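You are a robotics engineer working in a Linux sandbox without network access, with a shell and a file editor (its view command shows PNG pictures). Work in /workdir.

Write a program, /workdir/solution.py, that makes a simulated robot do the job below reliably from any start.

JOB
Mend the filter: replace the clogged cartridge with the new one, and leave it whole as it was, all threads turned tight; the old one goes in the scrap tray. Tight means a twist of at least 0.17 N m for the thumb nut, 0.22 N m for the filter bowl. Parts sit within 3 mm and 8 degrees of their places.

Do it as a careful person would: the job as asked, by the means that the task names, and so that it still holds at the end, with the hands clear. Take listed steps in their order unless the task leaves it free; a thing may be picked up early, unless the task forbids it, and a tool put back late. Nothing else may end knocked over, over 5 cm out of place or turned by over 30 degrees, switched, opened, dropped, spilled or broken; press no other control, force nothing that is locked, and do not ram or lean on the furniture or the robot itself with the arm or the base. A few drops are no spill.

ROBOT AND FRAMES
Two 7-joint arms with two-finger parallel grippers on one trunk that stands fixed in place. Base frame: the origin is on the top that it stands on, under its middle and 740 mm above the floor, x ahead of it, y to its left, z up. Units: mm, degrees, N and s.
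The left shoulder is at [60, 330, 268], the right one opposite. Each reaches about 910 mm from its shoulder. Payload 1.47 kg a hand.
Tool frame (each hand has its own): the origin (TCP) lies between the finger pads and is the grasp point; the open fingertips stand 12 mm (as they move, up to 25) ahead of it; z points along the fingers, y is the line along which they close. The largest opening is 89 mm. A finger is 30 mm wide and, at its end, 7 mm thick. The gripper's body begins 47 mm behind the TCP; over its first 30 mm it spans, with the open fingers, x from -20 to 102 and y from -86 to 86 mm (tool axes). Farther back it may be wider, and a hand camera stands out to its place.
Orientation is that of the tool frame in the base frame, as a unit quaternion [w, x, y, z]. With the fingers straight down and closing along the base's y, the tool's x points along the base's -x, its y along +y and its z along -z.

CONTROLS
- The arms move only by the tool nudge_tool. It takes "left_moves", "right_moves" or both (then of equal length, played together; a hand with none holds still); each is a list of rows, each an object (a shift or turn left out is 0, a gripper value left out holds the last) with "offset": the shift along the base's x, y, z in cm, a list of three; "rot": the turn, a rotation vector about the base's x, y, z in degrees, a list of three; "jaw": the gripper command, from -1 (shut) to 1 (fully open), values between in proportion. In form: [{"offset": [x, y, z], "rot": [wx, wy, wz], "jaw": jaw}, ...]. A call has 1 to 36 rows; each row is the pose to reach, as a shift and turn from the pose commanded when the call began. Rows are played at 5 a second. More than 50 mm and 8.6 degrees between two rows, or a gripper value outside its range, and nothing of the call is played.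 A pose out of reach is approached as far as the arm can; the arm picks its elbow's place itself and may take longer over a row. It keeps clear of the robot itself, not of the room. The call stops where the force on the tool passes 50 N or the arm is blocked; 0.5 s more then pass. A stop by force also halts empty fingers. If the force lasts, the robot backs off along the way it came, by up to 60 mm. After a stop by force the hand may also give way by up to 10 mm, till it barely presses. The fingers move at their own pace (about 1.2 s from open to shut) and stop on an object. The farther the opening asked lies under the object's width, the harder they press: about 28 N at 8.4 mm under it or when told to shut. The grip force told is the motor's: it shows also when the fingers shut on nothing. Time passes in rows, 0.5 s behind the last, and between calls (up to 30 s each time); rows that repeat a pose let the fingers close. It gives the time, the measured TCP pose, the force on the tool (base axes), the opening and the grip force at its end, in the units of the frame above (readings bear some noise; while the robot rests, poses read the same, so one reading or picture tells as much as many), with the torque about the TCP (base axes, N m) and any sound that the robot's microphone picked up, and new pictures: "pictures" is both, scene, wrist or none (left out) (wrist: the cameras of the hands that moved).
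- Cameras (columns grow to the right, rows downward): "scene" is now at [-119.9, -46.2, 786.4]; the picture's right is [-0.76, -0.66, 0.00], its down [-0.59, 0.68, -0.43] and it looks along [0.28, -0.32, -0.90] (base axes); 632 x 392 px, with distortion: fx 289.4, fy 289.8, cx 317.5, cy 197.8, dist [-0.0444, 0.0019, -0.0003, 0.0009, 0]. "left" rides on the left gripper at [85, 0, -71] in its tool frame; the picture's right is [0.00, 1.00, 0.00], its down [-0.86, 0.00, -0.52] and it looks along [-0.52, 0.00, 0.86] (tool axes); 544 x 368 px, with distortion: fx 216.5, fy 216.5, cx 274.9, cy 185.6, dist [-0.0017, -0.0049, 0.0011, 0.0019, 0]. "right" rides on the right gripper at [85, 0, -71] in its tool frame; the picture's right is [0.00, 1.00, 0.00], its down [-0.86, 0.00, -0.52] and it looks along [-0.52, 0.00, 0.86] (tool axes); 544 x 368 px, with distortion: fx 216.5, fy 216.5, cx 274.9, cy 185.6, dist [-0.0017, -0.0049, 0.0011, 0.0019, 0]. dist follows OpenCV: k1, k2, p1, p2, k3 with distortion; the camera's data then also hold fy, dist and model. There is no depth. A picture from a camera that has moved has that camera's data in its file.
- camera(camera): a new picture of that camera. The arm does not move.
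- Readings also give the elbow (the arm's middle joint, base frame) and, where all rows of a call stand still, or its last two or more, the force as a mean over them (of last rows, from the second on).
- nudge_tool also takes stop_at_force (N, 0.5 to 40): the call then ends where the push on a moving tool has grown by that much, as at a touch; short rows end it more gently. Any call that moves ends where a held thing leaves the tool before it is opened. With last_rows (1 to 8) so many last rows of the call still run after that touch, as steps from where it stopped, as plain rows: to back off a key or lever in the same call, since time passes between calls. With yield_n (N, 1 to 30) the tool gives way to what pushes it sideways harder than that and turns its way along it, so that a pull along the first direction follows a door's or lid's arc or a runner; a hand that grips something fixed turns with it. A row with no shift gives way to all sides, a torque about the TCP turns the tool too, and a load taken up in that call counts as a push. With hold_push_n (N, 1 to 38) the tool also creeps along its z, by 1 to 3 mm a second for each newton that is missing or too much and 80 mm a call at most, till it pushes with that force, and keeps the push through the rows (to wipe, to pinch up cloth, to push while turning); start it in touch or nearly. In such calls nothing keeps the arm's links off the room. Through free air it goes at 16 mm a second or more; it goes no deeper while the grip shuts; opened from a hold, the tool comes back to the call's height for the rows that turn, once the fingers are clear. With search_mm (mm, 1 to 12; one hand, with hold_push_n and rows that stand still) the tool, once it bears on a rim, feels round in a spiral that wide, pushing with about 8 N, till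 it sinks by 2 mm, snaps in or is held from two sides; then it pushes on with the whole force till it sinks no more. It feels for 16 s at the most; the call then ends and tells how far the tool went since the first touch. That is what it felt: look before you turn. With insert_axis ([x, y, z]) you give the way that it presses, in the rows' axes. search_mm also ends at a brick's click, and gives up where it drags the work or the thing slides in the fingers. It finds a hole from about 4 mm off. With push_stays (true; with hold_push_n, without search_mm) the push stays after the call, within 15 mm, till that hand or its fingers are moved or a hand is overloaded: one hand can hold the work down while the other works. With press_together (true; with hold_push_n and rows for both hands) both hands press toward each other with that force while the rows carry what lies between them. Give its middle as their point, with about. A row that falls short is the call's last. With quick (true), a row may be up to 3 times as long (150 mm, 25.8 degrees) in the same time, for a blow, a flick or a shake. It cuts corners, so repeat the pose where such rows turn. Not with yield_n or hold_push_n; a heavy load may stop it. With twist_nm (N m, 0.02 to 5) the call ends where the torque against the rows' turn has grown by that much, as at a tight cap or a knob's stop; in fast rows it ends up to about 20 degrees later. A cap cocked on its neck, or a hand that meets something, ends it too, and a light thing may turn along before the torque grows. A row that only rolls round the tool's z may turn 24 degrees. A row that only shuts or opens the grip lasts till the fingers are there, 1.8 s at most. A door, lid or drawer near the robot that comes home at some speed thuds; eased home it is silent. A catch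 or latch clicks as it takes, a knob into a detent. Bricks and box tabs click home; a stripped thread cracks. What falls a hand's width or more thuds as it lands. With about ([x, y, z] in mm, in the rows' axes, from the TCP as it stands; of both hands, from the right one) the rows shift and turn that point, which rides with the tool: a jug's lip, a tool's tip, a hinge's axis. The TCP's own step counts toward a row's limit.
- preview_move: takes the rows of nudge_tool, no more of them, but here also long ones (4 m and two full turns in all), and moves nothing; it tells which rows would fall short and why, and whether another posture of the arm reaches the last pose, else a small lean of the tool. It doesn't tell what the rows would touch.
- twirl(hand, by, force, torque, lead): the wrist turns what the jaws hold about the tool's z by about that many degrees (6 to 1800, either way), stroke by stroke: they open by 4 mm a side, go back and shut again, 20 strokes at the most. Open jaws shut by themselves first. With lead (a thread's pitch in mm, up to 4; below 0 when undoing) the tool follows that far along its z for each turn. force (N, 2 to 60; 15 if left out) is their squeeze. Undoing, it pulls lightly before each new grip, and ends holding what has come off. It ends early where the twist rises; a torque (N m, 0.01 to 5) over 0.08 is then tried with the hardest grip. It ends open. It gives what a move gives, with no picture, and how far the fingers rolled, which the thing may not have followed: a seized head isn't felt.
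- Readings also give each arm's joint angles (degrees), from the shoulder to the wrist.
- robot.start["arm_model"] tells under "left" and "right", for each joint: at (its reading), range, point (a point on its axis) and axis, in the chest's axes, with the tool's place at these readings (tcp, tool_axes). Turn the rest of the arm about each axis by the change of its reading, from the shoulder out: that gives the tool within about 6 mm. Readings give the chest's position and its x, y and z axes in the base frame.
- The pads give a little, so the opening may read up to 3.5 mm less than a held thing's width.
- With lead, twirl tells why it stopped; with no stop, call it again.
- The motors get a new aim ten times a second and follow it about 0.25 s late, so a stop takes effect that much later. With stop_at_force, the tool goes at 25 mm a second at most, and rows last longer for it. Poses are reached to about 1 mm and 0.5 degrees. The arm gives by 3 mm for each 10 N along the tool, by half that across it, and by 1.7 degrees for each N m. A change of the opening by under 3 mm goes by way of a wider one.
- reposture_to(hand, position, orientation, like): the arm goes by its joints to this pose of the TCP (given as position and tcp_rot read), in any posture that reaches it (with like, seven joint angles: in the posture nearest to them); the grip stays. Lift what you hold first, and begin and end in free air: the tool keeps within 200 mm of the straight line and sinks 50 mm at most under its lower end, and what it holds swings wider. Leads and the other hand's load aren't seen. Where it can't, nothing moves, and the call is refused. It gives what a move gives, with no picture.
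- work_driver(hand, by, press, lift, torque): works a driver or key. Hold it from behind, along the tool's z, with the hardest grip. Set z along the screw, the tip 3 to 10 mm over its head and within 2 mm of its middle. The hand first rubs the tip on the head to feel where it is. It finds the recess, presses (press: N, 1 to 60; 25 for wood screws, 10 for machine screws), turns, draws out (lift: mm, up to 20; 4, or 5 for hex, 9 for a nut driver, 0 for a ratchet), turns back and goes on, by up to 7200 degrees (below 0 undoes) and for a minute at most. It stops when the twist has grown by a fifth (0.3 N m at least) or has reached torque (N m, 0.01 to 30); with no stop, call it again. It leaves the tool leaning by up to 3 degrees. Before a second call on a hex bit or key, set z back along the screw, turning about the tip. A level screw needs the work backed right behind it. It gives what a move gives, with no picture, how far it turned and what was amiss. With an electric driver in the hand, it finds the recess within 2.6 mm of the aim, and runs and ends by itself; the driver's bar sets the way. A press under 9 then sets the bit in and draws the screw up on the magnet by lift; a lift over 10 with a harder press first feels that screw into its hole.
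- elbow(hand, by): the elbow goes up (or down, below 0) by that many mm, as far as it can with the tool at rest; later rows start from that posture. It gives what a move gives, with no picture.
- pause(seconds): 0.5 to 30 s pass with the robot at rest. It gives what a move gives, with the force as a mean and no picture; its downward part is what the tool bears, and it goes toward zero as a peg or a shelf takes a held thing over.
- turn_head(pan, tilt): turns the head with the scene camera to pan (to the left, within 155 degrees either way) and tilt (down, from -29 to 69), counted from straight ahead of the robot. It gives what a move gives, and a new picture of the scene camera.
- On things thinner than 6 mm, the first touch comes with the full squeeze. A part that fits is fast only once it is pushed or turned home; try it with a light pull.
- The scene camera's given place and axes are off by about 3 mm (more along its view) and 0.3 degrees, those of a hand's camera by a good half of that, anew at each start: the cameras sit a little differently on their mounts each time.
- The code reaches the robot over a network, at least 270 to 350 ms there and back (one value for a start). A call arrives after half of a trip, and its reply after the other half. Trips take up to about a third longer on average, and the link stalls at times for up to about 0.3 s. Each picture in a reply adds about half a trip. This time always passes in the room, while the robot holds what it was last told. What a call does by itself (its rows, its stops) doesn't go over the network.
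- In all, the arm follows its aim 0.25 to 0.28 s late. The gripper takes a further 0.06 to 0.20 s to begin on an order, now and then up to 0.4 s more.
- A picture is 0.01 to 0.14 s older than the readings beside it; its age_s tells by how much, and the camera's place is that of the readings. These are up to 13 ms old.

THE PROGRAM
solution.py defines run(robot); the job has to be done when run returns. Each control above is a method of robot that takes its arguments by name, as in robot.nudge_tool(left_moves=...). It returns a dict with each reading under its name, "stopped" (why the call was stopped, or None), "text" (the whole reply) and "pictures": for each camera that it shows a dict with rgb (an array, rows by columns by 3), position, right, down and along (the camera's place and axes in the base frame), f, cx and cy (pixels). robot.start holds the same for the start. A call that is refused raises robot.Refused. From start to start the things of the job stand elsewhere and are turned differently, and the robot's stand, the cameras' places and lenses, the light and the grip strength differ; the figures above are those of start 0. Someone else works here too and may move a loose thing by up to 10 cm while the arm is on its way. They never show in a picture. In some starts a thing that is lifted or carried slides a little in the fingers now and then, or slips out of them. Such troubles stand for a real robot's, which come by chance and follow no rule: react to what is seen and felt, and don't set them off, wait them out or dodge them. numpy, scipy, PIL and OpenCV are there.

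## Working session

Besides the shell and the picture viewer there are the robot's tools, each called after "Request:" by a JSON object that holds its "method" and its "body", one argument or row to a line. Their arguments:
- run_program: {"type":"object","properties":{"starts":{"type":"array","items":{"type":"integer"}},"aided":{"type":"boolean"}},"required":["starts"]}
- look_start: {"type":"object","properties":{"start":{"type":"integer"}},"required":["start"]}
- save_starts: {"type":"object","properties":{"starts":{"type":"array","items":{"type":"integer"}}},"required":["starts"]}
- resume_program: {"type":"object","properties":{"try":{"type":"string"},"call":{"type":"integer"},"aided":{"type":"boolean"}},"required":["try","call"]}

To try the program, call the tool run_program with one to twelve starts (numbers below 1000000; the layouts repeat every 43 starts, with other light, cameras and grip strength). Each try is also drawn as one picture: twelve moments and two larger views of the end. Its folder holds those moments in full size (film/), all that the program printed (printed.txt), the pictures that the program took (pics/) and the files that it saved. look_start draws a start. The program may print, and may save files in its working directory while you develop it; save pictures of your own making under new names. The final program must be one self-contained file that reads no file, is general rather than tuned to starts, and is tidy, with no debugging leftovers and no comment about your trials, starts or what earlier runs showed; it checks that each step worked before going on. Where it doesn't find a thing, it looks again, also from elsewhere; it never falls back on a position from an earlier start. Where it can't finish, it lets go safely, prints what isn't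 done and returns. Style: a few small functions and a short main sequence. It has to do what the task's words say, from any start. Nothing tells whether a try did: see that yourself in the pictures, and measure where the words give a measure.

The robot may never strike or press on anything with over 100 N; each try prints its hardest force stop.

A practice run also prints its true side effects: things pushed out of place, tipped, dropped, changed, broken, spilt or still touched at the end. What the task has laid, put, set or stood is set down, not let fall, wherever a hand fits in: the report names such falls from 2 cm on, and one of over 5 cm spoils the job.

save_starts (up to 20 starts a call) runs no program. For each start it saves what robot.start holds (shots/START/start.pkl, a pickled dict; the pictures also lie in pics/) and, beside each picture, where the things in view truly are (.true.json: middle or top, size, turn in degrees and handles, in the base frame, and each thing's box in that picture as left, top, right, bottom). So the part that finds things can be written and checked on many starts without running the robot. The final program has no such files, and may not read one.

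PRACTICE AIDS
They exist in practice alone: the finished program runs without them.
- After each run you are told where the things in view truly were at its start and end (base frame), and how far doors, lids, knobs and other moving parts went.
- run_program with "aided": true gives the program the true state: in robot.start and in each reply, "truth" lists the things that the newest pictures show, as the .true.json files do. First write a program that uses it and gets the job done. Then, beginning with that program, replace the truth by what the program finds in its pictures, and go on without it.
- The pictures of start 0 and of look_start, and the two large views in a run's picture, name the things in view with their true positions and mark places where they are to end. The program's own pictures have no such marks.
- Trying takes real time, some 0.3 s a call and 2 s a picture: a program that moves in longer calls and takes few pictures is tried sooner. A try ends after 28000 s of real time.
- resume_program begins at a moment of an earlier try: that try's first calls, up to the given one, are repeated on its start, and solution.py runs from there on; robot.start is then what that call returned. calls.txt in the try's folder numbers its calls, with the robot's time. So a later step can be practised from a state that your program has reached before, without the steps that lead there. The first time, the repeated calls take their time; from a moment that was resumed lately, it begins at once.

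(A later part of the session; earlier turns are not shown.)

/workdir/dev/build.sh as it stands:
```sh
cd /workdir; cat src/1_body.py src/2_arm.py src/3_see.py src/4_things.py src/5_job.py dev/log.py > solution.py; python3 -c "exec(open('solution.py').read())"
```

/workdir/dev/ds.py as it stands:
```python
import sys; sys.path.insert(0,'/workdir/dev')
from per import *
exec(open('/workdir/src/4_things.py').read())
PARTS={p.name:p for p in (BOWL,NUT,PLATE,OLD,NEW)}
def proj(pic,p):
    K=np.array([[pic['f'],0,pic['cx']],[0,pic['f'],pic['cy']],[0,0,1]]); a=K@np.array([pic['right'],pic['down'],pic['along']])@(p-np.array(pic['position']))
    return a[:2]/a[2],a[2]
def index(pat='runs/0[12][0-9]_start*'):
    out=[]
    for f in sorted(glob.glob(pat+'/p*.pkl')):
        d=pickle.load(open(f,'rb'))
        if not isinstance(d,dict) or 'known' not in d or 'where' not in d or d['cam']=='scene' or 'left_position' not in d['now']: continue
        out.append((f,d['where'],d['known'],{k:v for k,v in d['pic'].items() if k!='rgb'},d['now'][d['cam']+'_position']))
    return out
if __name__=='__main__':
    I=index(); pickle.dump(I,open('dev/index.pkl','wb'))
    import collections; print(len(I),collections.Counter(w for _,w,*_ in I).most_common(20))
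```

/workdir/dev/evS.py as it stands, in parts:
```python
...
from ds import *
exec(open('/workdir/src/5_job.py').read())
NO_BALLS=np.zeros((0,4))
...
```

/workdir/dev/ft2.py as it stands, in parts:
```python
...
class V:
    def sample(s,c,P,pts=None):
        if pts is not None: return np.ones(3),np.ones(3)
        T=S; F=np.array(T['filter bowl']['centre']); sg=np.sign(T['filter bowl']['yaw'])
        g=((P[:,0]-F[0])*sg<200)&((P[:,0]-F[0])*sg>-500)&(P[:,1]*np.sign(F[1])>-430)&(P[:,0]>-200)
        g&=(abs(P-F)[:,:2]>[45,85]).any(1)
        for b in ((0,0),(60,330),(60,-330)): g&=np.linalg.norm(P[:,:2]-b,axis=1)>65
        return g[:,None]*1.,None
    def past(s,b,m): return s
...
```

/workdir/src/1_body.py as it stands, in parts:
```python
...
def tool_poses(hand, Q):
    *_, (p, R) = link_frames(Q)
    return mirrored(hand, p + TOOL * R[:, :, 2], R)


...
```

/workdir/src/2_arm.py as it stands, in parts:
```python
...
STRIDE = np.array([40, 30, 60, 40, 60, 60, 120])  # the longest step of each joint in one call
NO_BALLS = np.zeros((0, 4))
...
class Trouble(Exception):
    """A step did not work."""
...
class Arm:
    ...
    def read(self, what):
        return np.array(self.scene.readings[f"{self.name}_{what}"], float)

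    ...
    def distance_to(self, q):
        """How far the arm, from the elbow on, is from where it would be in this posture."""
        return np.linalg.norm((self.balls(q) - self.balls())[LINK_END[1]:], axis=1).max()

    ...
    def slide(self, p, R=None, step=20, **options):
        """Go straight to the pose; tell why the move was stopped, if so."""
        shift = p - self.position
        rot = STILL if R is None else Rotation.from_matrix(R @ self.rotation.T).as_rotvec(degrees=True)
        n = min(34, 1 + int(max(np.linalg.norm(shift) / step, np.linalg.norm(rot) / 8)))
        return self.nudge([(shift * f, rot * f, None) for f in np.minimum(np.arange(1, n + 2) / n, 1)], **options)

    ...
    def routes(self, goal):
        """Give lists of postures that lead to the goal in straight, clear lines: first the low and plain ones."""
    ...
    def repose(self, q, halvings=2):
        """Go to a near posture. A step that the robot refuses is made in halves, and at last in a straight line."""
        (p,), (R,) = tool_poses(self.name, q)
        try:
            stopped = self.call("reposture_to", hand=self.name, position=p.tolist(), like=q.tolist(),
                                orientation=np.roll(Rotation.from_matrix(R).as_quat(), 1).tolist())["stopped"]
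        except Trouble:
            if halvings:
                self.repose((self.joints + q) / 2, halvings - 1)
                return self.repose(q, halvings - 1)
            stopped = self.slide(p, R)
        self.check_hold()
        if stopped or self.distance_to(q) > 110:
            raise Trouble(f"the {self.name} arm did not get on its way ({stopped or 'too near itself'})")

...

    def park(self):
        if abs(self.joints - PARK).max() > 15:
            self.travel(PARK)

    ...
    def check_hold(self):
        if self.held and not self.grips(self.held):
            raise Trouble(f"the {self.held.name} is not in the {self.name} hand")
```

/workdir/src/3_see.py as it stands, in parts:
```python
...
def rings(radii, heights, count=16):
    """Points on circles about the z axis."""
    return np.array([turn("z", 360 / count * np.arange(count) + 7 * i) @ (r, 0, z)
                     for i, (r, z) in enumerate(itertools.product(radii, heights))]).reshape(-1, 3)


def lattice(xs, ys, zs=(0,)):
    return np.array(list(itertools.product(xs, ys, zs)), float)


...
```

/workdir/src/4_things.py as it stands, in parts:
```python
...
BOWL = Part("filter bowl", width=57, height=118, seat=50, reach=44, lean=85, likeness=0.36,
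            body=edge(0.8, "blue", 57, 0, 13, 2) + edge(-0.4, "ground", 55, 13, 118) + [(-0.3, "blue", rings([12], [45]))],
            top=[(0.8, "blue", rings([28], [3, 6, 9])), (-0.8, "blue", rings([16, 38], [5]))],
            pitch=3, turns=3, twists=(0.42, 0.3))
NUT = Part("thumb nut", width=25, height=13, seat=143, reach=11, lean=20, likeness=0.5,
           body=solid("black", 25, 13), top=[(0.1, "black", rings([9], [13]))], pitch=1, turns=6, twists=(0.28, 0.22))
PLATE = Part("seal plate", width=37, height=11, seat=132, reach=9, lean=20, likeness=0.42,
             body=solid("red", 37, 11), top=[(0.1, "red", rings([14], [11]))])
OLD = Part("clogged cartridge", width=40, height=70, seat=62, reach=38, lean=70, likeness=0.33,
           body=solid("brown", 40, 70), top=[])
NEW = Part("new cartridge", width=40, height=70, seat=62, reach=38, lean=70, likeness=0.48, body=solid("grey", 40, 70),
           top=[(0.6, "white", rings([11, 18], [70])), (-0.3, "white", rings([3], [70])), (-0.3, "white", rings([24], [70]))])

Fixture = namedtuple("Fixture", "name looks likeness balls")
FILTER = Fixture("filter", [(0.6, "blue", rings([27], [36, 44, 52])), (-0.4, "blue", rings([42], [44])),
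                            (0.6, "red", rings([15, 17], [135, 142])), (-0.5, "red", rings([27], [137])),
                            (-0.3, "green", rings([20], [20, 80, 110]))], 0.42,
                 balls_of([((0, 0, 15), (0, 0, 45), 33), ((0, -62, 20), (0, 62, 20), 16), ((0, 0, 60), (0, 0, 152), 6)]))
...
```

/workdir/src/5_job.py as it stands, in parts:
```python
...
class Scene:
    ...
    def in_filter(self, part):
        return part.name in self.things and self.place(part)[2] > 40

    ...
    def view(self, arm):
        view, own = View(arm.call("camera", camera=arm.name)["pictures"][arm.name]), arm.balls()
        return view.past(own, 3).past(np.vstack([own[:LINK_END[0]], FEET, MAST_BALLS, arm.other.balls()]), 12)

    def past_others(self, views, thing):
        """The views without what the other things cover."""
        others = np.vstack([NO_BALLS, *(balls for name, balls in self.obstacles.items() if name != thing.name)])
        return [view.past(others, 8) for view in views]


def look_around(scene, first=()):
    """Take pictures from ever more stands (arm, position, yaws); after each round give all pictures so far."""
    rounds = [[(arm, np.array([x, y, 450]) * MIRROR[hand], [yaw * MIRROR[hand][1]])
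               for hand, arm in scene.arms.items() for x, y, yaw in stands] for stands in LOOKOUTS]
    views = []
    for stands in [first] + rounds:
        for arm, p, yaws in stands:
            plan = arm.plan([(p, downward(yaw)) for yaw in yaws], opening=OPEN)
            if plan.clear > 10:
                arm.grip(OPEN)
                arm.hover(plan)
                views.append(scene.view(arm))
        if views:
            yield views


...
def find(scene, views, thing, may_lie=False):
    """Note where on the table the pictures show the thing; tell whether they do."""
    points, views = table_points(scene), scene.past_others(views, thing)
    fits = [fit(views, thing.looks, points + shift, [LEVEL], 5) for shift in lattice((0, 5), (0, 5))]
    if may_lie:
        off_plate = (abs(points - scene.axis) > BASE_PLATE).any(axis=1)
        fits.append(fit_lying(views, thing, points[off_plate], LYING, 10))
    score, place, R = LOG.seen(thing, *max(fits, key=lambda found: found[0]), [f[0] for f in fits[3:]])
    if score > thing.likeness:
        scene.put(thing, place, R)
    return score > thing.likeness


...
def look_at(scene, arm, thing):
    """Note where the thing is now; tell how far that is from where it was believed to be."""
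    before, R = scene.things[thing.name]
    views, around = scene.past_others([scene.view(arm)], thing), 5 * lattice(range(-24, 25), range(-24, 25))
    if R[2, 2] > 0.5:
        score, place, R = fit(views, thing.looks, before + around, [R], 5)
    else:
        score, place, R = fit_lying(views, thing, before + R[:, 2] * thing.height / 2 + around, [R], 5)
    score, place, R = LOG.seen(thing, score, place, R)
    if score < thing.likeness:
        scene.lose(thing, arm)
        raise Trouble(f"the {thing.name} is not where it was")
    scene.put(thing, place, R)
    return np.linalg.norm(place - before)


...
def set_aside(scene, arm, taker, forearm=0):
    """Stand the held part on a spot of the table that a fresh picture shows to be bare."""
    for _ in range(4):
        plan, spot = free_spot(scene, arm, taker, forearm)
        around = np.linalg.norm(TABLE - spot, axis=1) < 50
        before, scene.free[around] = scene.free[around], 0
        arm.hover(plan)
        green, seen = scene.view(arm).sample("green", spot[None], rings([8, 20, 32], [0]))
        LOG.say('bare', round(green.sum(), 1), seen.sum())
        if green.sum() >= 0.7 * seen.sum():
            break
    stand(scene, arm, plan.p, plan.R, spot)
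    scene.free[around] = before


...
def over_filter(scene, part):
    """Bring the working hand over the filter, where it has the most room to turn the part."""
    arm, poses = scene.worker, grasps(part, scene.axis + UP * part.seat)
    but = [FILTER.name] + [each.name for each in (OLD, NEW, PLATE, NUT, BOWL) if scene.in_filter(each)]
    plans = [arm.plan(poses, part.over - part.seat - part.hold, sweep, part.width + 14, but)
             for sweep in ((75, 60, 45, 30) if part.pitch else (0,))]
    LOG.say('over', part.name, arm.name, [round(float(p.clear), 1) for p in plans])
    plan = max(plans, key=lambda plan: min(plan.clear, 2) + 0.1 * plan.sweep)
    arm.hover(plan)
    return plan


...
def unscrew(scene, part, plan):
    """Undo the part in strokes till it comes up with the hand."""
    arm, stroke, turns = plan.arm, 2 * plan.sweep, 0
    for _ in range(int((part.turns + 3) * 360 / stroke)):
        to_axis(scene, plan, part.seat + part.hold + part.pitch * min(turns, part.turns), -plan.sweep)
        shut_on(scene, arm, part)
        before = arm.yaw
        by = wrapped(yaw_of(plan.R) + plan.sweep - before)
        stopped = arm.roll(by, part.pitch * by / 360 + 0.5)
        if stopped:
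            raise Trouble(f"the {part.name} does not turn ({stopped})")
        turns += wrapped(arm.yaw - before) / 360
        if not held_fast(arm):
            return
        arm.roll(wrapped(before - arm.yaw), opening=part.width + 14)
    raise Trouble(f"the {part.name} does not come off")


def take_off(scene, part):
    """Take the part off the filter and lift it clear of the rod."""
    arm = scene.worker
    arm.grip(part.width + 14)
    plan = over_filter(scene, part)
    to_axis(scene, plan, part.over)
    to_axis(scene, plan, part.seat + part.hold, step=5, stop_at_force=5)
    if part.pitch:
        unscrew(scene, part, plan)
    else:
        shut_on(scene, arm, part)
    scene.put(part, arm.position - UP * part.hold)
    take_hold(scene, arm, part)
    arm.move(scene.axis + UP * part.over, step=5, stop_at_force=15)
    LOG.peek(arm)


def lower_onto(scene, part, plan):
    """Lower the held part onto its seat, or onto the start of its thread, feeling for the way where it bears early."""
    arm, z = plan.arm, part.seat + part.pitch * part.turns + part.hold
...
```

Request:
{"method": "run_program", "body": {
  "starts": [0,1,3,6,8,9,12,14,15,19,20,24],
  "aided": true
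}}

```text
start 0: the program ran to its end; ended at 625 s after 338 calls; force stops 0; side effects: none; picture: runs/022_start0/film.png
truly, at the start (base frame, mm): new cartridge middle [109.0, 79.0, 35.0], turned 99.0 degrees; seal plate middle [0.0, -170.0, 137.0], turned 90.0 degrees; thumb nut middle [0.0, -170.0, 149.0], turned 90.0 degrees; filter bowl middle [0.0, -170.0, 109.0], turned 90.0 degrees; clogged cartridge middle [0.0, -170.0, 97.0], turned 90.0 degrees; scrap tray top [0.0, -500.0, 4.0], turned 90.0 degrees
truly, at the end (base frame, mm): new cartridge middle [109.0, 79.0, 35.0], turned 99.0 degrees; seal plate middle [0.0, -170.0, 137.0], turned 90.0 degrees; thumb nut middle [0.0, -170.0, 149.0], turned 90.0 degrees; filter bowl middle [0.0, -170.0, 109.0], turned 90.0 degrees; clogged cartridge middle [0.0, -170.0, 97.0], turned 90.0 degrees; scrap tray top [0.0, -500.0, 4.0], turned 90.0 degrees
Not done: feel axis: filter bowl; remove: filter bowl; remove: thumb nut; remove: seal plate; scrap: clogged cartridge; put on: new cartridge; put on: seal plate; put on: thumb nut; put on: filter bowl

start 1: the program ran to its end; ended at 784 s after 406 calls; force stops 0; side effects: none; picture: runs/022_start1/film.png
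truly, at the start (base frame, mm): new cartridge middle [235.0, 207.0, 35.0], turned 140.0 degrees; seal plate middle [150.0, 180.0, 137.0], turned 90.0 degrees; thumb nut middle [150.0, 180.0, 149.0], turned 90.0 degrees; filter bowl middle [150.0, 180.0, 109.0], turned 90.0 degrees; clogged cartridge middle [150.0, 180.0, 97.0], turned 90.0 degrees; scrap tray top [150.0, -150.0, 4.0], turned 90.0 degrees
truly, at the end (base frame, mm): new cartridge middle [235.0, 207.0, 35.0], turned 140.0 degrees; seal plate middle [150.0, 180.0, 137.0], turned 90.0 degrees; thumb nut middle [150.0, 180.0, 149.0], turned 90.0 degrees; filter bowl middle [150.0, 180.0, 109.0], turned 90.0 degrees; clogged cartridge middle [150.0, 180.0, 97.0], turned 90.0 degrees; scrap tray top [150.0, -150.0, 4.0], turned 90.0 degrees
Not done: feel axis: filter bowl; remove: filter bowl; remove: thumb nut; remove: seal plate; scrap: clogged cartridge; put on: new cartridge; put on: seal plate; put on: thumb nut; put on: filter bowl

start 3: the program ran to its end; ended at 782 s after 410 calls; force stops 0; side effects: none; picture: runs/022_start3/film.png
truly, at the start (base frame, mm): new cartridge middle [121.0, 7.0, 35.0], turned -127.0 degrees; seal plate middle [100.0, 170.0, 137.0], turned -90.0 degrees; thumb nut middle [100.0, 170.0, 149.0], turned -90.0 degrees; filter bowl middle [100.0, 170.0, 109.0], turned -90.0 degrees; clogged cartridge middle [100.0, 170.0, 97.0], turned -90.0 degrees; scrap tray top [100.0, 500.0, 4.0], turned -90.0 degrees; leaflet middle [360.0, -172.0, 133.0], turned -81.0 degrees; scrap tray middle [100.0, 500.0, 20.0], turned -90.0 degrees
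truly, at the end (base frame, mm): new cartridge middle [121.0, 7.0, 35.0], turned -127.0 degrees; seal plate middle [100.0, 170.0, 137.0], turned -90.0 degrees; thumb nut middle [100.0, 170.0, 149.0], turned -90.0 degrees; filter bowl middle [100.0, 170.0, 109.0], turned -90.0 degrees; clogged cartridge middle [100.0, 170.0, 97.0], turned -90.0 degrees; scrap tray top [100.0, 500.0, 4.0], turned -90.0 degrees
Not done: feel axis: filter bowl; remove: filter bowl; remove: thumb nut; remove: seal plate; scrap: clogged cartridge; put on: new cartridge; put on: seal plate; put on: thumb nut; put on: filter bowl

start 6: the program ran to its end; ended at 686 s after 360 calls; force stops 0; side effects: none; picture: runs/022_start6/film.png
truly, at the start (base frame, mm): new cartridge middle [132.0, -82.0, 35.0], turned -101.0 degrees; seal plate middle [0.0, -170.0, 137.0], turned 90.0 degrees; thumb nut middle [0.0, -170.0, 149.0], turned 90.0 degrees; filter bowl middle [0.0, -170.0, 109.0], turned 90.0 degrees; clogged cartridge middle [0.0, -170.0, 97.0], turned 90.0 degrees; scrap tray top [0.0, -500.0, 4.0], turned 90.0 degrees
truly, at the end (base frame, mm): new cartridge middle [132.0, -82.0, 35.0], turned -101.0 degrees; seal plate middle [0.0, -170.0, 137.0], turned 90.0 degrees; thumb nut middle [0.0, -170.0, 149.0], turned 90.0 degrees; filter bowl middle [0.0, -170.0, 109.0], turned 90.0 degrees; clogged cartridge middle [0.0, -170.0, 97.0], turned 90.0 degrees; scrap tray top [0.0, -500.0, 4.0], turned 90.0 degrees
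Not done: feel axis: filter bowl; remove: filter bowl; remove: thumb nut; remove: seal plate; scrap: clogged cartridge; put on: new cartridge; put on: seal plate; put on: thumb nut; put on: filter bowl

start 8: the program ran to its end; ended at 801 s after 406 calls; force stops 0; side effects: none; picture: runs/022_start8/film.png
truly, at the start (base frame, mm): new cartridge middle [210.0, 358.0, 35.0], turned -82.0 degrees; thumb nut middle [150.0, 180.0, 149.0], turned 90.0 degrees; filter bowl middle [150.0, 180.0, 109.0], turned 90.0 degrees; clogged cartridge middle [150.0, 180.0, 97.0], turned 90.0 degrees; scrap tray top [150.0, -150.0, 4.0], turned 90.0 degrees; scrap tray middle [150.0, -150.0, 20.0], turned 90.0 degrees
truly, at the end (base frame, mm): new cartridge middle [210.0, 358.0, 35.0], turned -82.0 degrees; seal plate middle [150.0, 180.0, 137.0], turned 90.0 degrees; thumb nut middle [150.0, 180.0, 149.0], turned 90.0 degrees; filter bowl middle [150.0, 180.0, 109.0], turned 90.0 degrees; clogged cartridge middle [150.0, 180.0, 97.0], turned 90.0 degrees; scrap tray top [150.0, -150.0, 4.0], turned 90.0 degrees
Not done: feel axis: filter bowl; remove: filter bowl; remove: thumb nut; remove: seal plate; scrap: clogged cartridge; put on: new cartridge; put on: seal plate; put on: thumb nut; put on: filter bowl

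start 9: the program ran to its end; ended at 768 s after 426 calls; force stops 0; side effects: none; picture: runs/022_start9/film.png
truly, at the start (base frame, mm): new cartridge middle [77.0, -106.0, 35.0], turned -66.0 degrees; seal plate middle [0.0, -170.0, 137.0], turned 90.0 degrees; thumb nut middle [0.0, -170.0, 149.0], turned 90.0 degrees; filter bowl middle [0.0, -170.0, 109.0], turned 90.0 degrees; clogged cartridge middle [0.0, -170.0, 97.0], turned 90.0 degrees
truly, at the end (base frame, mm): new cartridge middle [77.0, -106.0, 35.0], turned -66.0 degrees; seal plate middle [0.0, -170.0, 137.0], turned 90.0 degrees; thumb nut middle [0.0, -170.0, 149.0], turned 90.0 degrees; filter bowl middle [0.0, -170.0, 109.0], turned 90.0 degrees; clogged cartridge middle [0.0, -170.0, 97.0], turned 90.0 degrees; scrap tray top [0.0, -500.0, 4.0], turned 90.0 degrees
Not done: feel axis: filter bowl; remove: filter bowl; remove: thumb nut; remove: seal plate; scrap: clogged cartridge; put on: new cartridge; put on: seal plate; put on: thumb nut; put on: filter bowl

start 12: the program ran to its end; ended at 616 s after 323 calls; force stops 0; side effects: none; picture: runs/022_start12/film.png
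truly, at the start (base frame, mm): new cartridge middle [207.0, -50.0, 35.0], turned -54.0 degrees; seal plate middle [150.0, -220.0, 137.0], turned 90.0 degrees; thumb nut middle [150.0, -220.0, 149.0], turned 90.0 degrees; filter bowl middle [150.0, -220.0, 109.0], turned 90.0 degrees; clogged cartridge middle [150.0, -220.0, 97.0], turned 90.0 degrees; scrap tray top [150.0, -550.0, 4.0], turned 90.0 degrees; scrap tray middle [150.0, -550.0, 20.0], turned 90.0 degrees
truly, at the end (base frame, mm): new cartridge middle [207.0, -50.0, 35.0], turned -54.0 degrees; seal plate middle [150.0, -220.0, 137.0], turned 90.0 degrees; thumb nut middle [150.0, -220.0, 149.0], turned 90.0 degrees; filter bowl middle [150.0, -220.0, 109.0], turned 90.0 degrees; clogged cartridge middle [150.0, -220.0, 97.0], turned 90.0 degrees; scrap tray top [150.0, -550.0, 4.0], turned 90.0 degrees
Not done: feel axis: filter bowl; remove: filter bowl; remove: thumb nut; remove: seal plate; scrap: clogged cartridge; put on: new cartridge; put on: seal plate; put on: thumb nut; put on: filter bowl

start 14: the program ran to its end; ended at 787 s after 424 calls; force stops 0; side effects: none; picture: runs/022_start14/film.png
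truly, at the start (base frame, mm): new cartridge middle [127.0, -7.0, 35.0], turned 57.0 degrees; seal plate middle [150.0, 220.0, 137.0], turned -90.0 degrees; thumb nut middle [150.0, 220.0, 149.0], turned -90.0 degrees; filter bowl middle [150.0, 220.0, 109.0], turned -90.0 degrees; clogged cartridge middle [150.0, 220.0, 97.0], turned -90.0 degrees; leaflet middle [416.0, -133.0, 133.0], turned -96.0 degrees; scrap tray middle [150.0, 550.0, 20.0], turned -90.0 degrees
truly, at the end (base frame, mm): new cartridge middle [127.0, -7.0, 35.0], turned 57.0 degrees; seal plate middle [150.0, 220.0, 137.0], turned -90.0 degrees; thumb nut middle [150.0, 220.0, 149.0], turned -90.0 degrees; filter bowl middle [150.0, 220.0, 109.0], turned -90.0 degrees; clogged cartridge middle [150.0, 220.0, 97.0], turned -90.0 degrees; scrap tray top [150.0, 550.0, 4.0], turned -90.0 degrees
Not done: feel axis: filter bowl; remove: filter bowl; remove: thumb nut; remove: seal plate; scrap: clogged cartridge; put on: new cartridge; put on: seal plate; put on: thumb nut; put on: filter bowl

start 15: the program ran to its end; ended at 629 s after 341 calls; force stops 0; side effects: none; picture: runs/022_start15/film.png
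truly, at the start (base frame, mm): new cartridge middle [224.0, -450.0, 35.0], turned -77.0 degrees; seal plate middle [150.0, -180.0, 137.0], turned -90.0 degrees; thumb nut middle [150.0, -180.0, 149.0], turned -90.0 degrees; filter bowl middle [150.0, -180.0, 109.0], turned -90.0 degrees; clogged cartridge middle [150.0, -180.0, 97.0], turned -90.0 degrees; scrap tray top [150.0, 150.0, 4.0], turned -90.0 degrees; leaflet middle [398.0, -390.0, 133.0], turned -79.0 degrees
truly, at the end (base frame, mm): new cartridge middle [224.0, -450.0, 35.0], turned -77.0 degrees; seal plate middle [150.0, -180.0, 137.0], turned -90.0 degrees; thumb nut middle [150.0, -180.0, 149.0], turned -90.0 degrees; filter bowl middle [150.0, -180.0, 109.0], turned -90.0 degrees; clogged cartridge middle [150.0, -180.0, 97.0], turned -90.0 degrees; scrap tray top [150.0, 150.0, 4.0], turned -90.0 degrees
Not done: feel axis: filter bowl; remove: filter bowl; remove: thumb nut; remove: seal plate; scrap: clogged cartridge; put on: new cartridge; put on: seal plate; put on: thumb nut; put on: filter bowl

start 19: the program ran to its end; ended at 708 s after 373 calls; force stops 0; side effects: none; picture: runs/022_start19/film.png
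truly, at the start (base frame, mm): new cartridge middle [220.0, -330.0, 35.0], turned -151.0 degrees; seal plate middle [150.0, -180.0, 137.0], turned -90.0 degrees; thumb nut middle [150.0, -180.0, 149.0], turned -90.0 degrees; filter bowl middle [150.0, -180.0, 109.0], turned -90.0 degrees; clogged cartridge middle [150.0, -180.0, 97.0], turned -90.0 degrees; leaflet middle [429.0, -394.0, 133.0], turned -93.0 degrees; scrap tray middle [150.0, 150.0, 20.0], turned -90.0 degrees
truly, at the end (base frame, mm): new cartridge middle [220.0, -330.0, 35.0], turned -151.0 degrees; seal plate middle [150.0, -180.0, 137.0], turned -90.0 degrees; thumb nut middle [150.0, -180.0, 149.0], turned -90.0 degrees; filter bowl middle [150.0, -180.0, 109.0], turned -90.0 degrees; clogged cartridge middle [150.0, -180.0, 97.0], turned -90.0 degrees; scrap tray top [150.0, 150.0, 4.0], turned -90.0 degrees
Not done: feel axis: filter bowl; remove: filter bowl; remove: thumb nut; remove: seal plate; scrap: clogged cartridge; put on: new cartridge; put on: seal plate; put on: thumb nut; put on: filter bowl

start 20: the program ran to its end; ended at 645 s after 345 calls; force stops 0; side effects: none; picture: runs/022_start20/film.png
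truly, at the start (base frame, mm): new cartridge middle [71.0, -102.0, 35.0], turned 161.0 degrees; filter bowl middle [150.0, -180.0, 109.0], turned -90.0 degrees; clogged cartridge middle [150.0, -180.0, 97.0], turned -90.0 degrees; leaflet middle [410.0, -365.0, 133.0], turned -102.0 degrees; scrap tray middle [150.0, 150.0, 20.0], turned -90.0 degrees
truly, at the end (base frame, mm): new cartridge middle [71.0, -102.0, 35.0], turned 161.0 degrees; seal plate middle [150.0, -180.0, 137.0], turned -90.0 degrees; thumb nut middle [150.0, -180.0, 149.0], turned -90.0 degrees; filter bowl middle [150.0, -180.0, 109.0], turned -90.0 degrees; clogged cartridge middle [150.0, -180.0, 97.0], turned -90.0 degrees; scrap tray top [150.0, 150.0, 4.0], turned -90.0 degrees
Not done: feel axis: filter bowl; remove: filter bowl; remove: thumb nut; remove: seal plate; scrap: clogged cartridge; put on: new cartridge; put on: seal plate; put on: thumb nut; put on: filter bowl

start 24: the program ran to its end; ended at 584 s after 305 calls; force stops 0; side effects: none; picture: runs/022_start24/film.png
truly, at the start (base frame, mm): new cartridge middle [126.0, 69.0, 35.0], turned -173.0 degrees; seal plate middle [200.0, -220.0, 137.0], turned 90.0 degrees; thumb nut middle [200.0, -220.0, 149.0], turned 90.0 degrees; filter bowl middle [200.0, -220.0, 109.0], turned 90.0 degrees; clogged cartridge middle [200.0, -220.0, 97.0], turned 90.0 degrees; scrap tray middle [200.0, -550.0, 20.0], turned 90.0 degrees
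truly, at the end (base frame, mm): new cartridge middle [126.0, 69.0, 35.0], turned -173.0 degrees; seal plate middle [200.0, -220.0, 137.0], turned 90.0 degrees; thumb nut middle [200.0, -220.0, 149.0], turned 90.0 degrees; filter bowl middle [200.0, -220.0, 109.0], turned 90.0 degrees; clogged cartridge middle [200.0, -220.0, 97.0], turned 90.0 degrees; scrap tray top [200.0, -550.0, 4.0], turned 90.0 degrees
Not done: feel axis: filter bowl; remove: filter bowl; remove: thumb nut; remove: seal plate; scrap: clogged cartridge; put on: new cartridge; put on: seal plate; put on: thumb nut; put on: filter bowl
```

```bash
cd /workdir; grep -h -E "seen|TROUBLE" runs/022_start1/log.txt | head -12 | cut -c1-160; for r in runs/022_*; do grep -h -m4 "^seen" $r/log.txt | awk '{printf "%s ", $0}' | sed 's/seen//g; s/tilt [0-9None]*//g; s/  */ /g' | cut -c1-330; echo; done | grep BAD
```

```text
seen leaflet 0.83 [-129.8  430.8    0. ]   no truth
seen filter 0.61 [154.4 178.1   0. ]  [61.] err [ 4.4 -1.9] tilt 0 
seen scrap tray 0.68 [ 157.5 -152.5    0. ]  [68.] err [ 7.5 -2.5] tilt None 
seen new cartridge 1.07 [237.5 206.2  35. ]  [107.] err [ 2.5 -0.8] tilt 0 
seen filter -0.11 [182.5 135.6   0. ]   err [ 32.5 -44.4] tilt 0 BAD
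TROUBLE the filter is not where it was
seen filter 0.20 [136.9 183.8   0. ]  [20.] err [-13.1   3.8] tilt 0 BAD
seen filter 0.19 [140.6 186.9   0. ]  [18.] err [-9.4  6.9] tilt 0 BAD
TROUBLE the left arm did not get on its way (too near itself)
seen filter 0.18 [145.  188.1   0. ]  [18.] err [-5.   8.1] tilt 0 BAD
seen filter 0.23 [145.  186.9   0. ]  [23.] err [-5.   6.9] tilt 0 BAD
seen filter 0.26 [145.  186.9   0. ]  [26.] err [-5.   6.9] tilt 0 BAD
 leaflet 1.00 [ 400.3 -372.7 0. ] err [ 2.3 17.3] filter 0.58 [ 157.5 -174.4 0. ] [58.] err [7.5 5.6] scrap tray 0.74 [159.4 155. 0. ] [74.] err [9.4 5. ] BAD new cartridge 1.04 [ 225.6 -444.4 35. ] [104.] err [1.6 5.6] 
```

```bash
cd /workdir; python3 - <<'EOF'
def rep(a,b):
    global s
    assert s.count(a)==1,(s.count(a),a)
    s=s.replace(a,b)
s=open('src/5_job.py').read()
a=s.index("    def past_others("); b=s.index("def look_around(")
s=s[:a]+'''    def with_parts(self, thing):
        """The thing's name, and for the filter also the names of the parts in it."""
        return [thing.name] + [part.name for part in PARTS if thing is FILTER and self.in_filter(part)]

    def past_things(self, views, but=()):
        """The views without what the things (but those named) cover."""
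        covers = np.vstack([NO_BALLS, *(balls for name, balls in self.obstacles.items() if name not in but)])
        return [view.past(covers, 8) for view in views]


'''+s[b:]
rep("scene.past_others(views, thing)","scene.past_things(views, scene.with_parts(thing))")
rep("    views, around = scene.past_others([scene.view(arm)], thing), 5 * lattice(range(-24, 25), range(-24, 25))\n",
    "    views = scene.past_things([scene.view(arm)], scene.with_parts(thing))\n    around = 5 * lattice(range(-24, 25), range(-24, 25))\n")
rep('''        green, seen = scene.view(arm).sample("green", spot[None], rings([8, 20, 32], [0]))''',
    '''        view, = scene.past_things([scene.view(arm)], [part.name for part in PARTS])
        green, seen = view.sample("green", spot[None], rings([8, 20, 32], [0]))''')
rep('''    but = [FILTER.name] + [each.name for each in (OLD, NEW, PLATE, NUT, BOWL) if scene.in_filter(each)]
''','')
rep("sweep, part.width + 14, but)","sweep, part.width + 14, scene.with_parts(FILTER))")
open('src/5_job.py','w').write(s)
s=open('src/4_things.py').read()
rep("\nFixture = ","PARTS = BOWL, NUT, PLATE, OLD, NEW\n\nFixture = ")
open('src/4_things.py','w').write(s)
s=open('dev/ds.py').read(); open('dev/ds.py','w').write(s.replace("runs/0[12][0-9]_start*","runs/0[1-9][0-9]_start*"))
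EOF
grep -h TROUBLE runs/022*/log.txt | sort | uniq -c; cat dev/ctx.sh; for s in 1 14 9; do sh dev/ctx.sh 022_start$s "on its way" 1 6 0 230; echo; done
```

```text
     12 TROUBLE the filter is not where it was
     30 TROUBLE the filter is nowhere to be seen
     23 TROUBLE the left arm did not get on its way (too near itself)
     11 TROUBLE the right arm did not get on its way (too near itself)
# ctx.sh run pattern nth before
n=$(grep -n "$2" runs/$1/log.txt | sed -n "${3:-1}p" | cut -d: -f1)
sed -n "$((n-${4:-5})),$((n+${5:-0}))p" runs/$1/log.txt | sed "s/hand out of reach, approached as far as the arm can//; s/ (right hand): the force on the tool changed by as much as w//; s/ (left hand): the force on the tool changed by as much as w//; s/'stop_at_force'/saf/; s/slide<move<//; s/  */ /g; s/row [0-9]* (row/row/" | cut -c1-${6:-215}
87 t179 l repose<travel<hover<look_around [128.6 91.2 518.7] yaw-98 tilt14 F [ 0.4 0. -0.3] Tz -0.01 w 88.7 0.1 q [76, -42, -1, 106, -1, 102, -23] qerr2 
88 t181 l repose<travel<hover<look_around [ -9.1 100. 536.4] yaw-145 tilt17 F [ 0.1 -0.7 0.3] Tz -0.03 w 88.7 0.1 q [109, -44, -1, 105, -1, 102, -36] qerr4 
89 t183 l repose<travel<hover<look_around [-100.3 180.5 449.4] yaw180 tilt0 F [ 0.1 -0.2 -0.5] Tz -0.03 w 88.7 0.1 q [138, -43, -1, 115, 0, 108, -43] qerr4 
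90 camera left view<look_around<<genexpr><search 
91 t185 r grip<look_around<<genexpr><search [ 310.6 -764.1 940.1] yaw-60 tilt125 F [-0.2 -0.1 -0.2] Tz 0.0 w 88.9 0.1 q [250.0, -360.0]
92 t189 l repose<travel<park<hover [-93. 262.4 692.5] yaw158 tilt67 F [ 0.1 -1. -0.6] Tz -0.01 w 88.7 0.0 q [0, -59, -25, 101, 94, 152, -111] qerr128 
TROUBLE the left arm did not get on its way (too near itself)

261 t489 l repose<travel<hover<look_around [122.4 127.3 442. ] yaw-93 tilt4 F [0.2 0.4 0. ] Tz 0.0 w 88.7 0.1 q [79, -42, -3, 115, -3, 110, -17] qerr1 
262 t491 l repose<travel<hover<look_around [ 8. 138.6 439.7] yaw-139 tilt5 F [ 0.1 -0.2 0. ] Tz -0.01 w 88.7 0.0 q [109, -43, -1, 116, -2, 112, -32] qerr4 
263 t492 l repose<travel<hover<look_around [-100.6 181. 449.7] yaw180 tilt0 F [-0.1 -0.1 0.5] Tz 0.01 w 88.7 0.0 q [138, -42, 0, 115, 0, 108, -42] qerr5 
264 camera left view<look_around<<genexpr><search scrap(150,550,4 y-90 t0)
265 t495 r grip<look_around<<genexpr><search [ 310.1 -763.6 939.9] yaw-60 tilt125 F [ 0.2 0.1 -0.1] Tz -0.04 w 88.9 0.0 q [250.0, -360.0]
266 t498 l repose<travel<park<hover [ 29.8 231.3 838.4] yaw152 tilt84 F [ 0.1 -0.7 0.5] Tz 0.0 w 88.7 0.2 q [67, -50, -20, 84, 66, 98, -65] qerr61 
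TROUBLE the left arm did not get on its way (too near itself)

88 t165 l repose<travel<hover<look_around [130.7 133.7 474.4] yaw-97 tilt9 F [0. 0.6 0.3] Tz 0.01 w 88.9 0.0 q [76, -49, -4, 115, 0, 105, -24] qerr2 
89 t167 l repose<travel<hover<look_around [ 19.9 139.5 477.1] yaw-145 tilt10 F [-0.3 1.1 -0.2] Tz -0.02 w 88.9 0.1 q [109, -52, -5, 116, 0, 106, -38] qerr3 
90 t168 l repose<travel<hover<look_around [-100.9 179.9 449.5] yaw180 tilt0 F [0.2 0.1 0.4] Tz 0.01 w 88.9 0.0 q [138, -42, 0, 115, 0, 108, -42] qerr4 
91 camera left view<look_around<<genexpr><search 
92 t171 r grip<look_around<<genexpr><search [ 310.8 -764.2 939.8] yaw-60 tilt125 F [ 0.2 0.1 -0. ] Tz -0.01 w 88.7 0.0 q [250.0, -360.0]
93 t174 l repose<travel<park<hover [ 22.8 319.4 483.5] yaw-172 tilt30 F [-0.1 -0.1 -0.5] Tz -0.03 w 88.9 0.0 q [62, -57, -8, 113, 18, 147, -103] qerr66 
TROUBLE the left arm did not get on its way (too near itself)
```

```bash
cd /workdir; python3 - <<'EOF'
def rep(a,b):
    global s
    assert s.count(a)==1,(s.count(a),a)
    s=s.replace(a,b)
s=open('src/2_arm.py').read()
a=s.index("        if stopped or self.distance_to(q) > 110:"); b=s.index("    def park(")
s=s[:a]+'''        if stopped:
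            raise Trouble(f"the {self.name} arm was stopped on its way ({stopped})")

    def follow(self, q):
        """Go to a posture along a straight line of joint angles, slowly with a part; tell whether the arm kept to it."""
        stride = STRIDE / 2 if self.held else STRIDE
        for stage in np.linspace(self.joints, q, 2 + int((abs(q - self.joints) / stride).max()))[1:]:
            if self.held and abs(stage[5]) > 25:
                (p,), (R,) = tool_poses(self.name, stage)
                self.slide(p, R, step=10)
                self.check_hold()
            if self.distance_to(stage) > 20:
                self.repose(stage)
            if self.distance_to(stage) > 110:
                return False
        return True

    def travel(self, goal):
        """Go to a posture through free air."""
        for _ in range(5):
            path = next(self.routes(goal), None)
            if not path:
                break
            if all(map(self.follow, path)):
                return
        raise Trouble(f"the {self.name} arm finds no clear way")

'''+s[b:]
open('src/2_arm.py','w').write(s)
EOF
sh dev/build.sh; grep -h "qerr" runs/022*/log.txt | sed 's/.*qerr//' | awk '{print int($1/20)*20}' | sort -n | uniq -c; grep -h "qerr[0-9][0-9][0-9]\|qerr[5-9][0-9]" runs/022*/log.txt | cut -d' ' -f3,4 | sort | uniq -c
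```

```text
   3016 0
      2 40
     11 60
     13 120
      8 160
     23 l repose<travel<park<hover
      7 r repose<travel<park<hover
      4 r repose<travel<park<withdraw
```

Request:
{"method": "run_program", "body": {
  "starts": [0,1,3,6,8,9,12,14,15,19,20,24],
  "aided": true
}}

```text
start 0: the program ran to its end; ended at 1407 s after 582 calls; force stops 0; side effects: none; picture: runs/023_start0/film.png
truly, at the start (base frame, mm): new cartridge middle [109.0, 79.0, 35.0], turned 99.0 degrees; seal plate middle [0.0, -170.0, 137.0], turned 90.0 degrees; thumb nut middle [0.0, -170.0, 149.0], turned 90.0 degrees; filter bowl middle [0.0, -170.0, 109.0], turned 90.0 degrees; clogged cartridge middle [0.0, -170.0, 97.0], turned 90.0 degrees; scrap tray top [0.0, -500.0, 4.0], turned 90.0 degrees
truly, at the end (base frame, mm): new cartridge middle [0.0, -170.0, 97.0], turned -3.0 degrees; seal plate middle [0.0, -171.0, 137.0], turned 41.0 degrees; thumb nut middle [0.0, -170.0, 149.0], turned 99.0 degrees; filter bowl middle [0.0, -170.0, 109.0], turned -111.0 degrees; clogged cartridge middle [2.0, -500.0, 39.0], turned 18.0 degrees; scrap tray top [0.0, -500.0, 4.0], turned 90.0 degrees
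The filter is mended.

start 1: the program ran to its end; ended at 1247 s after 536 calls; force stops 0; side effects: none; picture: runs/023_start1/film.png
truly, at the start (base frame, mm): new cartridge middle [235.0, 207.0, 35.0], turned 140.0 degrees; seal plate middle [150.0, 180.0, 137.0], turned 90.0 degrees; thumb nut middle [150.0, 180.0, 149.0], turned 90.0 degrees; filter bowl middle [150.0, 180.0, 109.0], turned 90.0 degrees; clogged cartridge middle [150.0, 180.0, 97.0], turned 90.0 degrees; scrap tray top [150.0, -150.0, 4.0], turned 90.0 degrees
truly, at the end (base frame, mm): new cartridge middle [150.0, 180.0, 97.0], turned 135.0 degrees; seal plate middle [151.0, 179.0, 137.0], turned 67.0 degrees; thumb nut middle [150.0, 180.0, 149.0], turned 81.0 degrees; filter bowl middle [150.0, 180.0, 109.0], turned -125.0 degrees; clogged cartridge middle [165.0, -117.0, 39.0], turned 70.0 degrees; scrap tray top [150.0, -150.0, 4.0], turned 90.0 degrees
The filter is mended.

start 3: the program ran to its end; ended at 1406 s after 604 calls; force stops 0; side effects: none; picture: runs/023_start3/film.png
truly, at the start (base frame, mm): new cartridge middle [121.0, 7.0, 35.0], turned -127.0 degrees; seal plate middle [100.0, 170.0, 137.0], turned -90.0 degrees; thumb nut middle [100.0, 170.0, 149.0], turned -90.0 degrees; filter bowl middle [100.0, 170.0, 109.0], turned -90.0 degrees; clogged cartridge middle [100.0, 170.0, 97.0], turned -90.0 degrees; scrap tray top [100.0, 500.0, 4.0], turned -90.0 degrees; leaflet middle [360.0, -172.0, 133.0], turned -81.0 degrees; scrap tray middle [100.0, 500.0, 20.0], turned -90.0 degrees
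truly, at the end (base frame, mm): new cartridge middle [100.0, 171.0, 97.0], turned -53.0 degrees; seal plate middle [100.0, 170.0, 137.0], turned 105.0 degrees; thumb nut middle [100.0, 170.0, 149.0], turned -129.0 degrees; filter bowl middle [100.0, 170.0, 109.0], turned 51.0 degrees; clogged cartridge middle [99.0, 501.0, 39.0], turned -55.0 degrees; scrap tray top [100.0, 500.0, 4.0], turned -90.0 degrees
The filter is mended.

start 6: the program ran to its end; ended at 1375 s after 576 calls; force stops 0; side effects: none; picture: runs/023_start6/film.png
truly, at the start (base frame, mm): new cartridge middle [132.0, -82.0, 35.0], turned -101.0 degrees; seal plate middle [0.0, -170.0, 137.0], turned 90.0 degrees; thumb nut middle [0.0, -170.0, 149.0], turned 90.0 degrees; filter bowl middle [0.0, -170.0, 109.0], turned 90.0 degrees; clogged cartridge middle [0.0, -170.0, 97.0], turned 90.0 degrees; scrap tray top [0.0, -500.0, 4.0], turned 90.0 degrees
truly, at the end (base frame, mm): new cartridge middle [0.0, -170.0, 97.0], turned -125.0 degrees; seal plate middle [1.0, -171.0, 137.0], turned 25.0 degrees; thumb nut middle [0.0, -170.0, 149.0], turned 65.0 degrees; filter bowl middle [0.0, -170.0, 109.0], turned 55.0 degrees; clogged cartridge middle [3.0, -503.0, 39.0], turned -75.0 degrees; scrap tray top [0.0, -500.0, 4.0], turned 90.0 degrees
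The filter is mended.

start 8: the program ran to its end; ended at 1290 s after 541 calls; force stops 0; side effects: none; picture: runs/023_start8/film.png
truly, at the start (base frame, mm): new cartridge middle [210.0, 358.0, 35.0], turned -82.0 degrees; thumb nut middle [150.0, 180.0, 149.0], turned 90.0 degrees; filter bowl middle [150.0, 180.0, 109.0], turned 90.0 degrees; clogged cartridge middle [150.0, 180.0, 97.0], turned 90.0 degrees; scrap tray top [150.0, -150.0, 4.0], turned 90.0 degrees; scrap tray middle [150.0, -150.0, 20.0], turned 90.0 degrees
truly, at the end (base frame, mm): new cartridge middle [150.0, 180.0, 97.0], turned -69.0 degrees; seal plate middle [150.0, 180.0, 137.0], turned 126.0 degrees; thumb nut middle [150.0, 180.0, 149.0], turned 10.0 degrees; filter bowl middle [150.0, 180.0, 109.0], turned -146.0 degrees; clogged cartridge middle [167.0, -119.0, 39.0], turned 70.0 degrees; scrap tray top [150.0, -150.0, 4.0], turned 90.0 degrees
The filter is mended.

start 9: the program ran to its end; ended at 1312 s after 572 calls; force stops 0; side effects: none; picture: runs/023_start9/film.png
truly, at the start (base frame, mm): new cartridge middle [77.0, -106.0, 35.0], turned -66.0 degrees; seal plate middle [0.0, -170.0, 137.0], turned 90.0 degrees; thumb nut middle [0.0, -170.0, 149.0], turned 90.0 degrees; filter bowl middle [0.0, -170.0, 109.0], turned 90.0 degrees; clogged cartridge middle [0.0, -170.0, 97.0], turned 90.0 degrees
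truly, at the end (base frame, mm): new cartridge middle [0.0, -170.0, 97.0], turned -85.0 degrees; seal plate middle [0.0, -171.0, 137.0], turned 25.0 degrees; thumb nut middle [0.0, -170.0, 149.0], turned 87.0 degrees; filter bowl middle [0.0, -170.0, 109.0], turned 70.0 degrees; clogged cartridge middle [-3.0, -500.0, 39.0], turned -135.0 degrees; scrap tray top [0.0, -500.0, 4.0], turned 90.0 degrees
The filter is mended.

start 12: the program ran to its end; ended at 1653 s after 719 calls; force stops 0; side effects: none; picture: runs/023_start12/film.png
truly, at the start (base frame, mm): new cartridge middle [207.0, -50.0, 35.0], turned -54.0 degrees; seal plate middle [150.0, -220.0, 137.0], turned 90.0 degrees; thumb nut middle [150.0, -220.0, 149.0], turned 90.0 degrees; filter bowl middle [150.0, -220.0, 109.0], turned 90.0 degrees; clogged cartridge middle [150.0, -220.0, 97.0], turned 90.0 degrees; scrap tray top [150.0, -550.0, 4.0], turned 90.0 degrees; scrap tray middle [150.0, -550.0, 20.0], turned 90.0 degrees
truly, at the end (base frame, mm): new cartridge middle [150.0, -220.0, 97.0], turned -155.0 degrees; seal plate middle [151.0, -220.0, 137.0], turned 70.0 degrees; thumb nut middle [150.0, -220.0, 149.0], turned 8.0 degrees; filter bowl middle [150.0, -220.0, 109.0], turned 147.0 degrees; clogged cartridge middle [146.0, -546.0, 39.0], turned -17.0 degrees; scrap tray top [150.0, -550.0, 4.0], turned 90.0 degrees
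The filter is mended.

start 14: the program ran to its end; ended at 1411 s after 654 calls; force stops 0; side effects: none; picture: runs/023_start14/film.png
truly, at the start (base frame, mm): new cartridge middle [127.0, -7.0, 35.0], turned 57.0 degrees; seal plate middle [150.0, 220.0, 137.0], turned -90.0 degrees; thumb nut middle [150.0, 220.0, 149.0], turned -90.0 degrees; filter bowl middle [150.0, 220.0, 109.0], turned -90.0 degrees; clogged cartridge middle [150.0, 220.0, 97.0], turned -90.0 degrees; leaflet middle [416.0, -133.0, 133.0], turned -96.0 degrees; scrap tray middle [150.0, 550.0, 20.0], turned -90.0 degrees
truly, at the end (base frame, mm): new cartridge middle [150.0, 220.0, 97.0], turned 33.0 degrees; seal plate middle [150.0, 220.0, 137.0], turned -155.0 degrees; thumb nut middle [150.0, 220.0, 149.0], turned 143.0 degrees; filter bowl middle [150.0, 220.0, 109.0], turned -154.0 degrees; clogged cartridge middle [151.0, 549.0, 39.0], turned 25.0 degrees; scrap tray top [150.0, 550.0, 4.0], turned -90.0 degrees
The filter is mended.

start 15: the program ran to its end; ended at 1372 s after 590 calls; force stops 0; side effects: none; picture: runs/023_start15/film.png
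truly, at the start (base frame, mm): new cartridge middle [224.0, -450.0, 35.0], turned -77.0 degrees; seal plate middle [150.0, -180.0, 137.0], turned -90.0 degrees; thumb nut middle [150.0, -180.0, 149.0], turned -90.0 degrees; filter bowl middle [150.0, -180.0, 109.0], turned -90.0 degrees; clogged cartridge middle [150.0, -180.0, 97.0], turned -90.0 degrees; scrap tray top [150.0, 150.0, 4.0], turned -90.0 degrees; leaflet middle [398.0, -390.0, 133.0], turned -79.0 degrees
truly, at the end (base frame, mm): new cartridge middle [150.0, -180.0, 97.0], turned -63.0 degrees; seal plate middle [150.0, -180.0, 137.0], turned -75.0 degrees; thumb nut middle [150.0, -180.0, 149.0], turned -17.0 degrees; filter bowl middle [150.0, -180.0, 109.0], turned 89.0 degrees; clogged cartridge middle [150.0, 146.0, 39.0], turned -55.0 degrees; scrap tray top [150.0, 150.0, 4.0], turned -90.0 degrees
The filter is mended.

start 19: the program ran to its end; ended at 1260 s after 539 calls; force stops 0; side effects: none; picture: runs/023_start19/film.png
truly, at the start (base frame, mm): new cartridge middle [220.0, -330.0, 35.0], turned -151.0 degrees; seal plate middle [150.0, -180.0, 137.0], turned -90.0 degrees; thumb nut middle [150.0, -180.0, 149.0], turned -90.0 degrees; filter bowl middle [150.0, -180.0, 109.0], turned -90.0 degrees; clogged cartridge middle [150.0, -180.0, 97.0], turned -90.0 degrees; leaflet middle [429.0, -394.0, 133.0], turned -93.0 degrees; scrap tray middle [150.0, 150.0, 20.0], turned -90.0 degrees
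truly, at the end (base frame, mm): new cartridge middle [151.0, -180.0, 97.0], turned -156.0 degrees; seal plate middle [151.0, -180.0, 137.0], turned -82.0 degrees; thumb nut middle [150.0, -180.0, 149.0], turned -15.0 degrees; filter bowl middle [150.0, -180.0, 109.0], turned 67.0 degrees; clogged cartridge middle [149.0, 149.0, 39.0], turned 5.0 degrees; scrap tray top [150.0, 150.0, 4.0], turned -90.0 degrees
The filter is mended.

start 20: the program ran to its end; ended at 1340 s after 574 calls; force stops 0; side effects: none; picture: runs/023_start20/film.png
truly, at the start (base frame, mm): new cartridge middle [71.0, -102.0, 35.0], turned 161.0 degrees; filter bowl middle [150.0, -180.0, 109.0], turned -90.0 degrees; clogged cartridge middle [150.0, -180.0, 97.0], turned -90.0 degrees; leaflet middle [410.0, -365.0, 133.0], turned -102.0 degrees; scrap tray middle [150.0, 150.0, 20.0], turned -90.0 degrees
truly, at the end (base frame, mm): new cartridge middle [150.0, -180.0, 97.0], turned -159.0 degrees; seal plate middle [151.0, -180.0, 137.0], turned -34.0 degrees; thumb nut middle [150.0, -180.0, 149.0], turned -19.0 degrees; filter bowl middle [150.0, -180.0, 109.0], turned 145.0 degrees; clogged cartridge middle [149.0, 149.0, 39.0], turned -55.0 degrees; scrap tray top [150.0, 150.0, 4.0], turned -90.0 degrees
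The filter is mended.

start 24: the program ran to its end; ended at 1283 s after 553 calls; force stops 0; side effects: none; picture: runs/023_start24/film.png
truly, at the start (base frame, mm): new cartridge middle [126.0, 69.0, 35.0], turned -173.0 degrees; seal plate middle [200.0, -220.0, 137.0], turned 90.0 degrees; thumb nut middle [200.0, -220.0, 149.0], turned 90.0 degrees; filter bowl middle [200.0, -220.0, 109.0], turned 90.0 degrees; clogged cartridge middle [200.0, -220.0, 97.0], turned 90.0 degrees; scrap tray middle [200.0, -550.0, 20.0], turned 90.0 degrees
truly, at the end (base frame, mm): new cartridge middle [200.0, -220.0, 97.0], turned 167.0 degrees; seal plate middle [200.0, -220.0, 137.0], turned 70.0 degrees; thumb nut middle [200.0, -220.0, 149.0], turned -31.0 degrees; filter bowl middle [200.0, -220.0, 109.0], turned -128.0 degrees; clogged cartridge middle [203.0, -548.0, 39.0], turned -15.0 degrees; scrap tray top [200.0, -550.0, 4.0], turned 90.0 degrees
The filter is mended.
```

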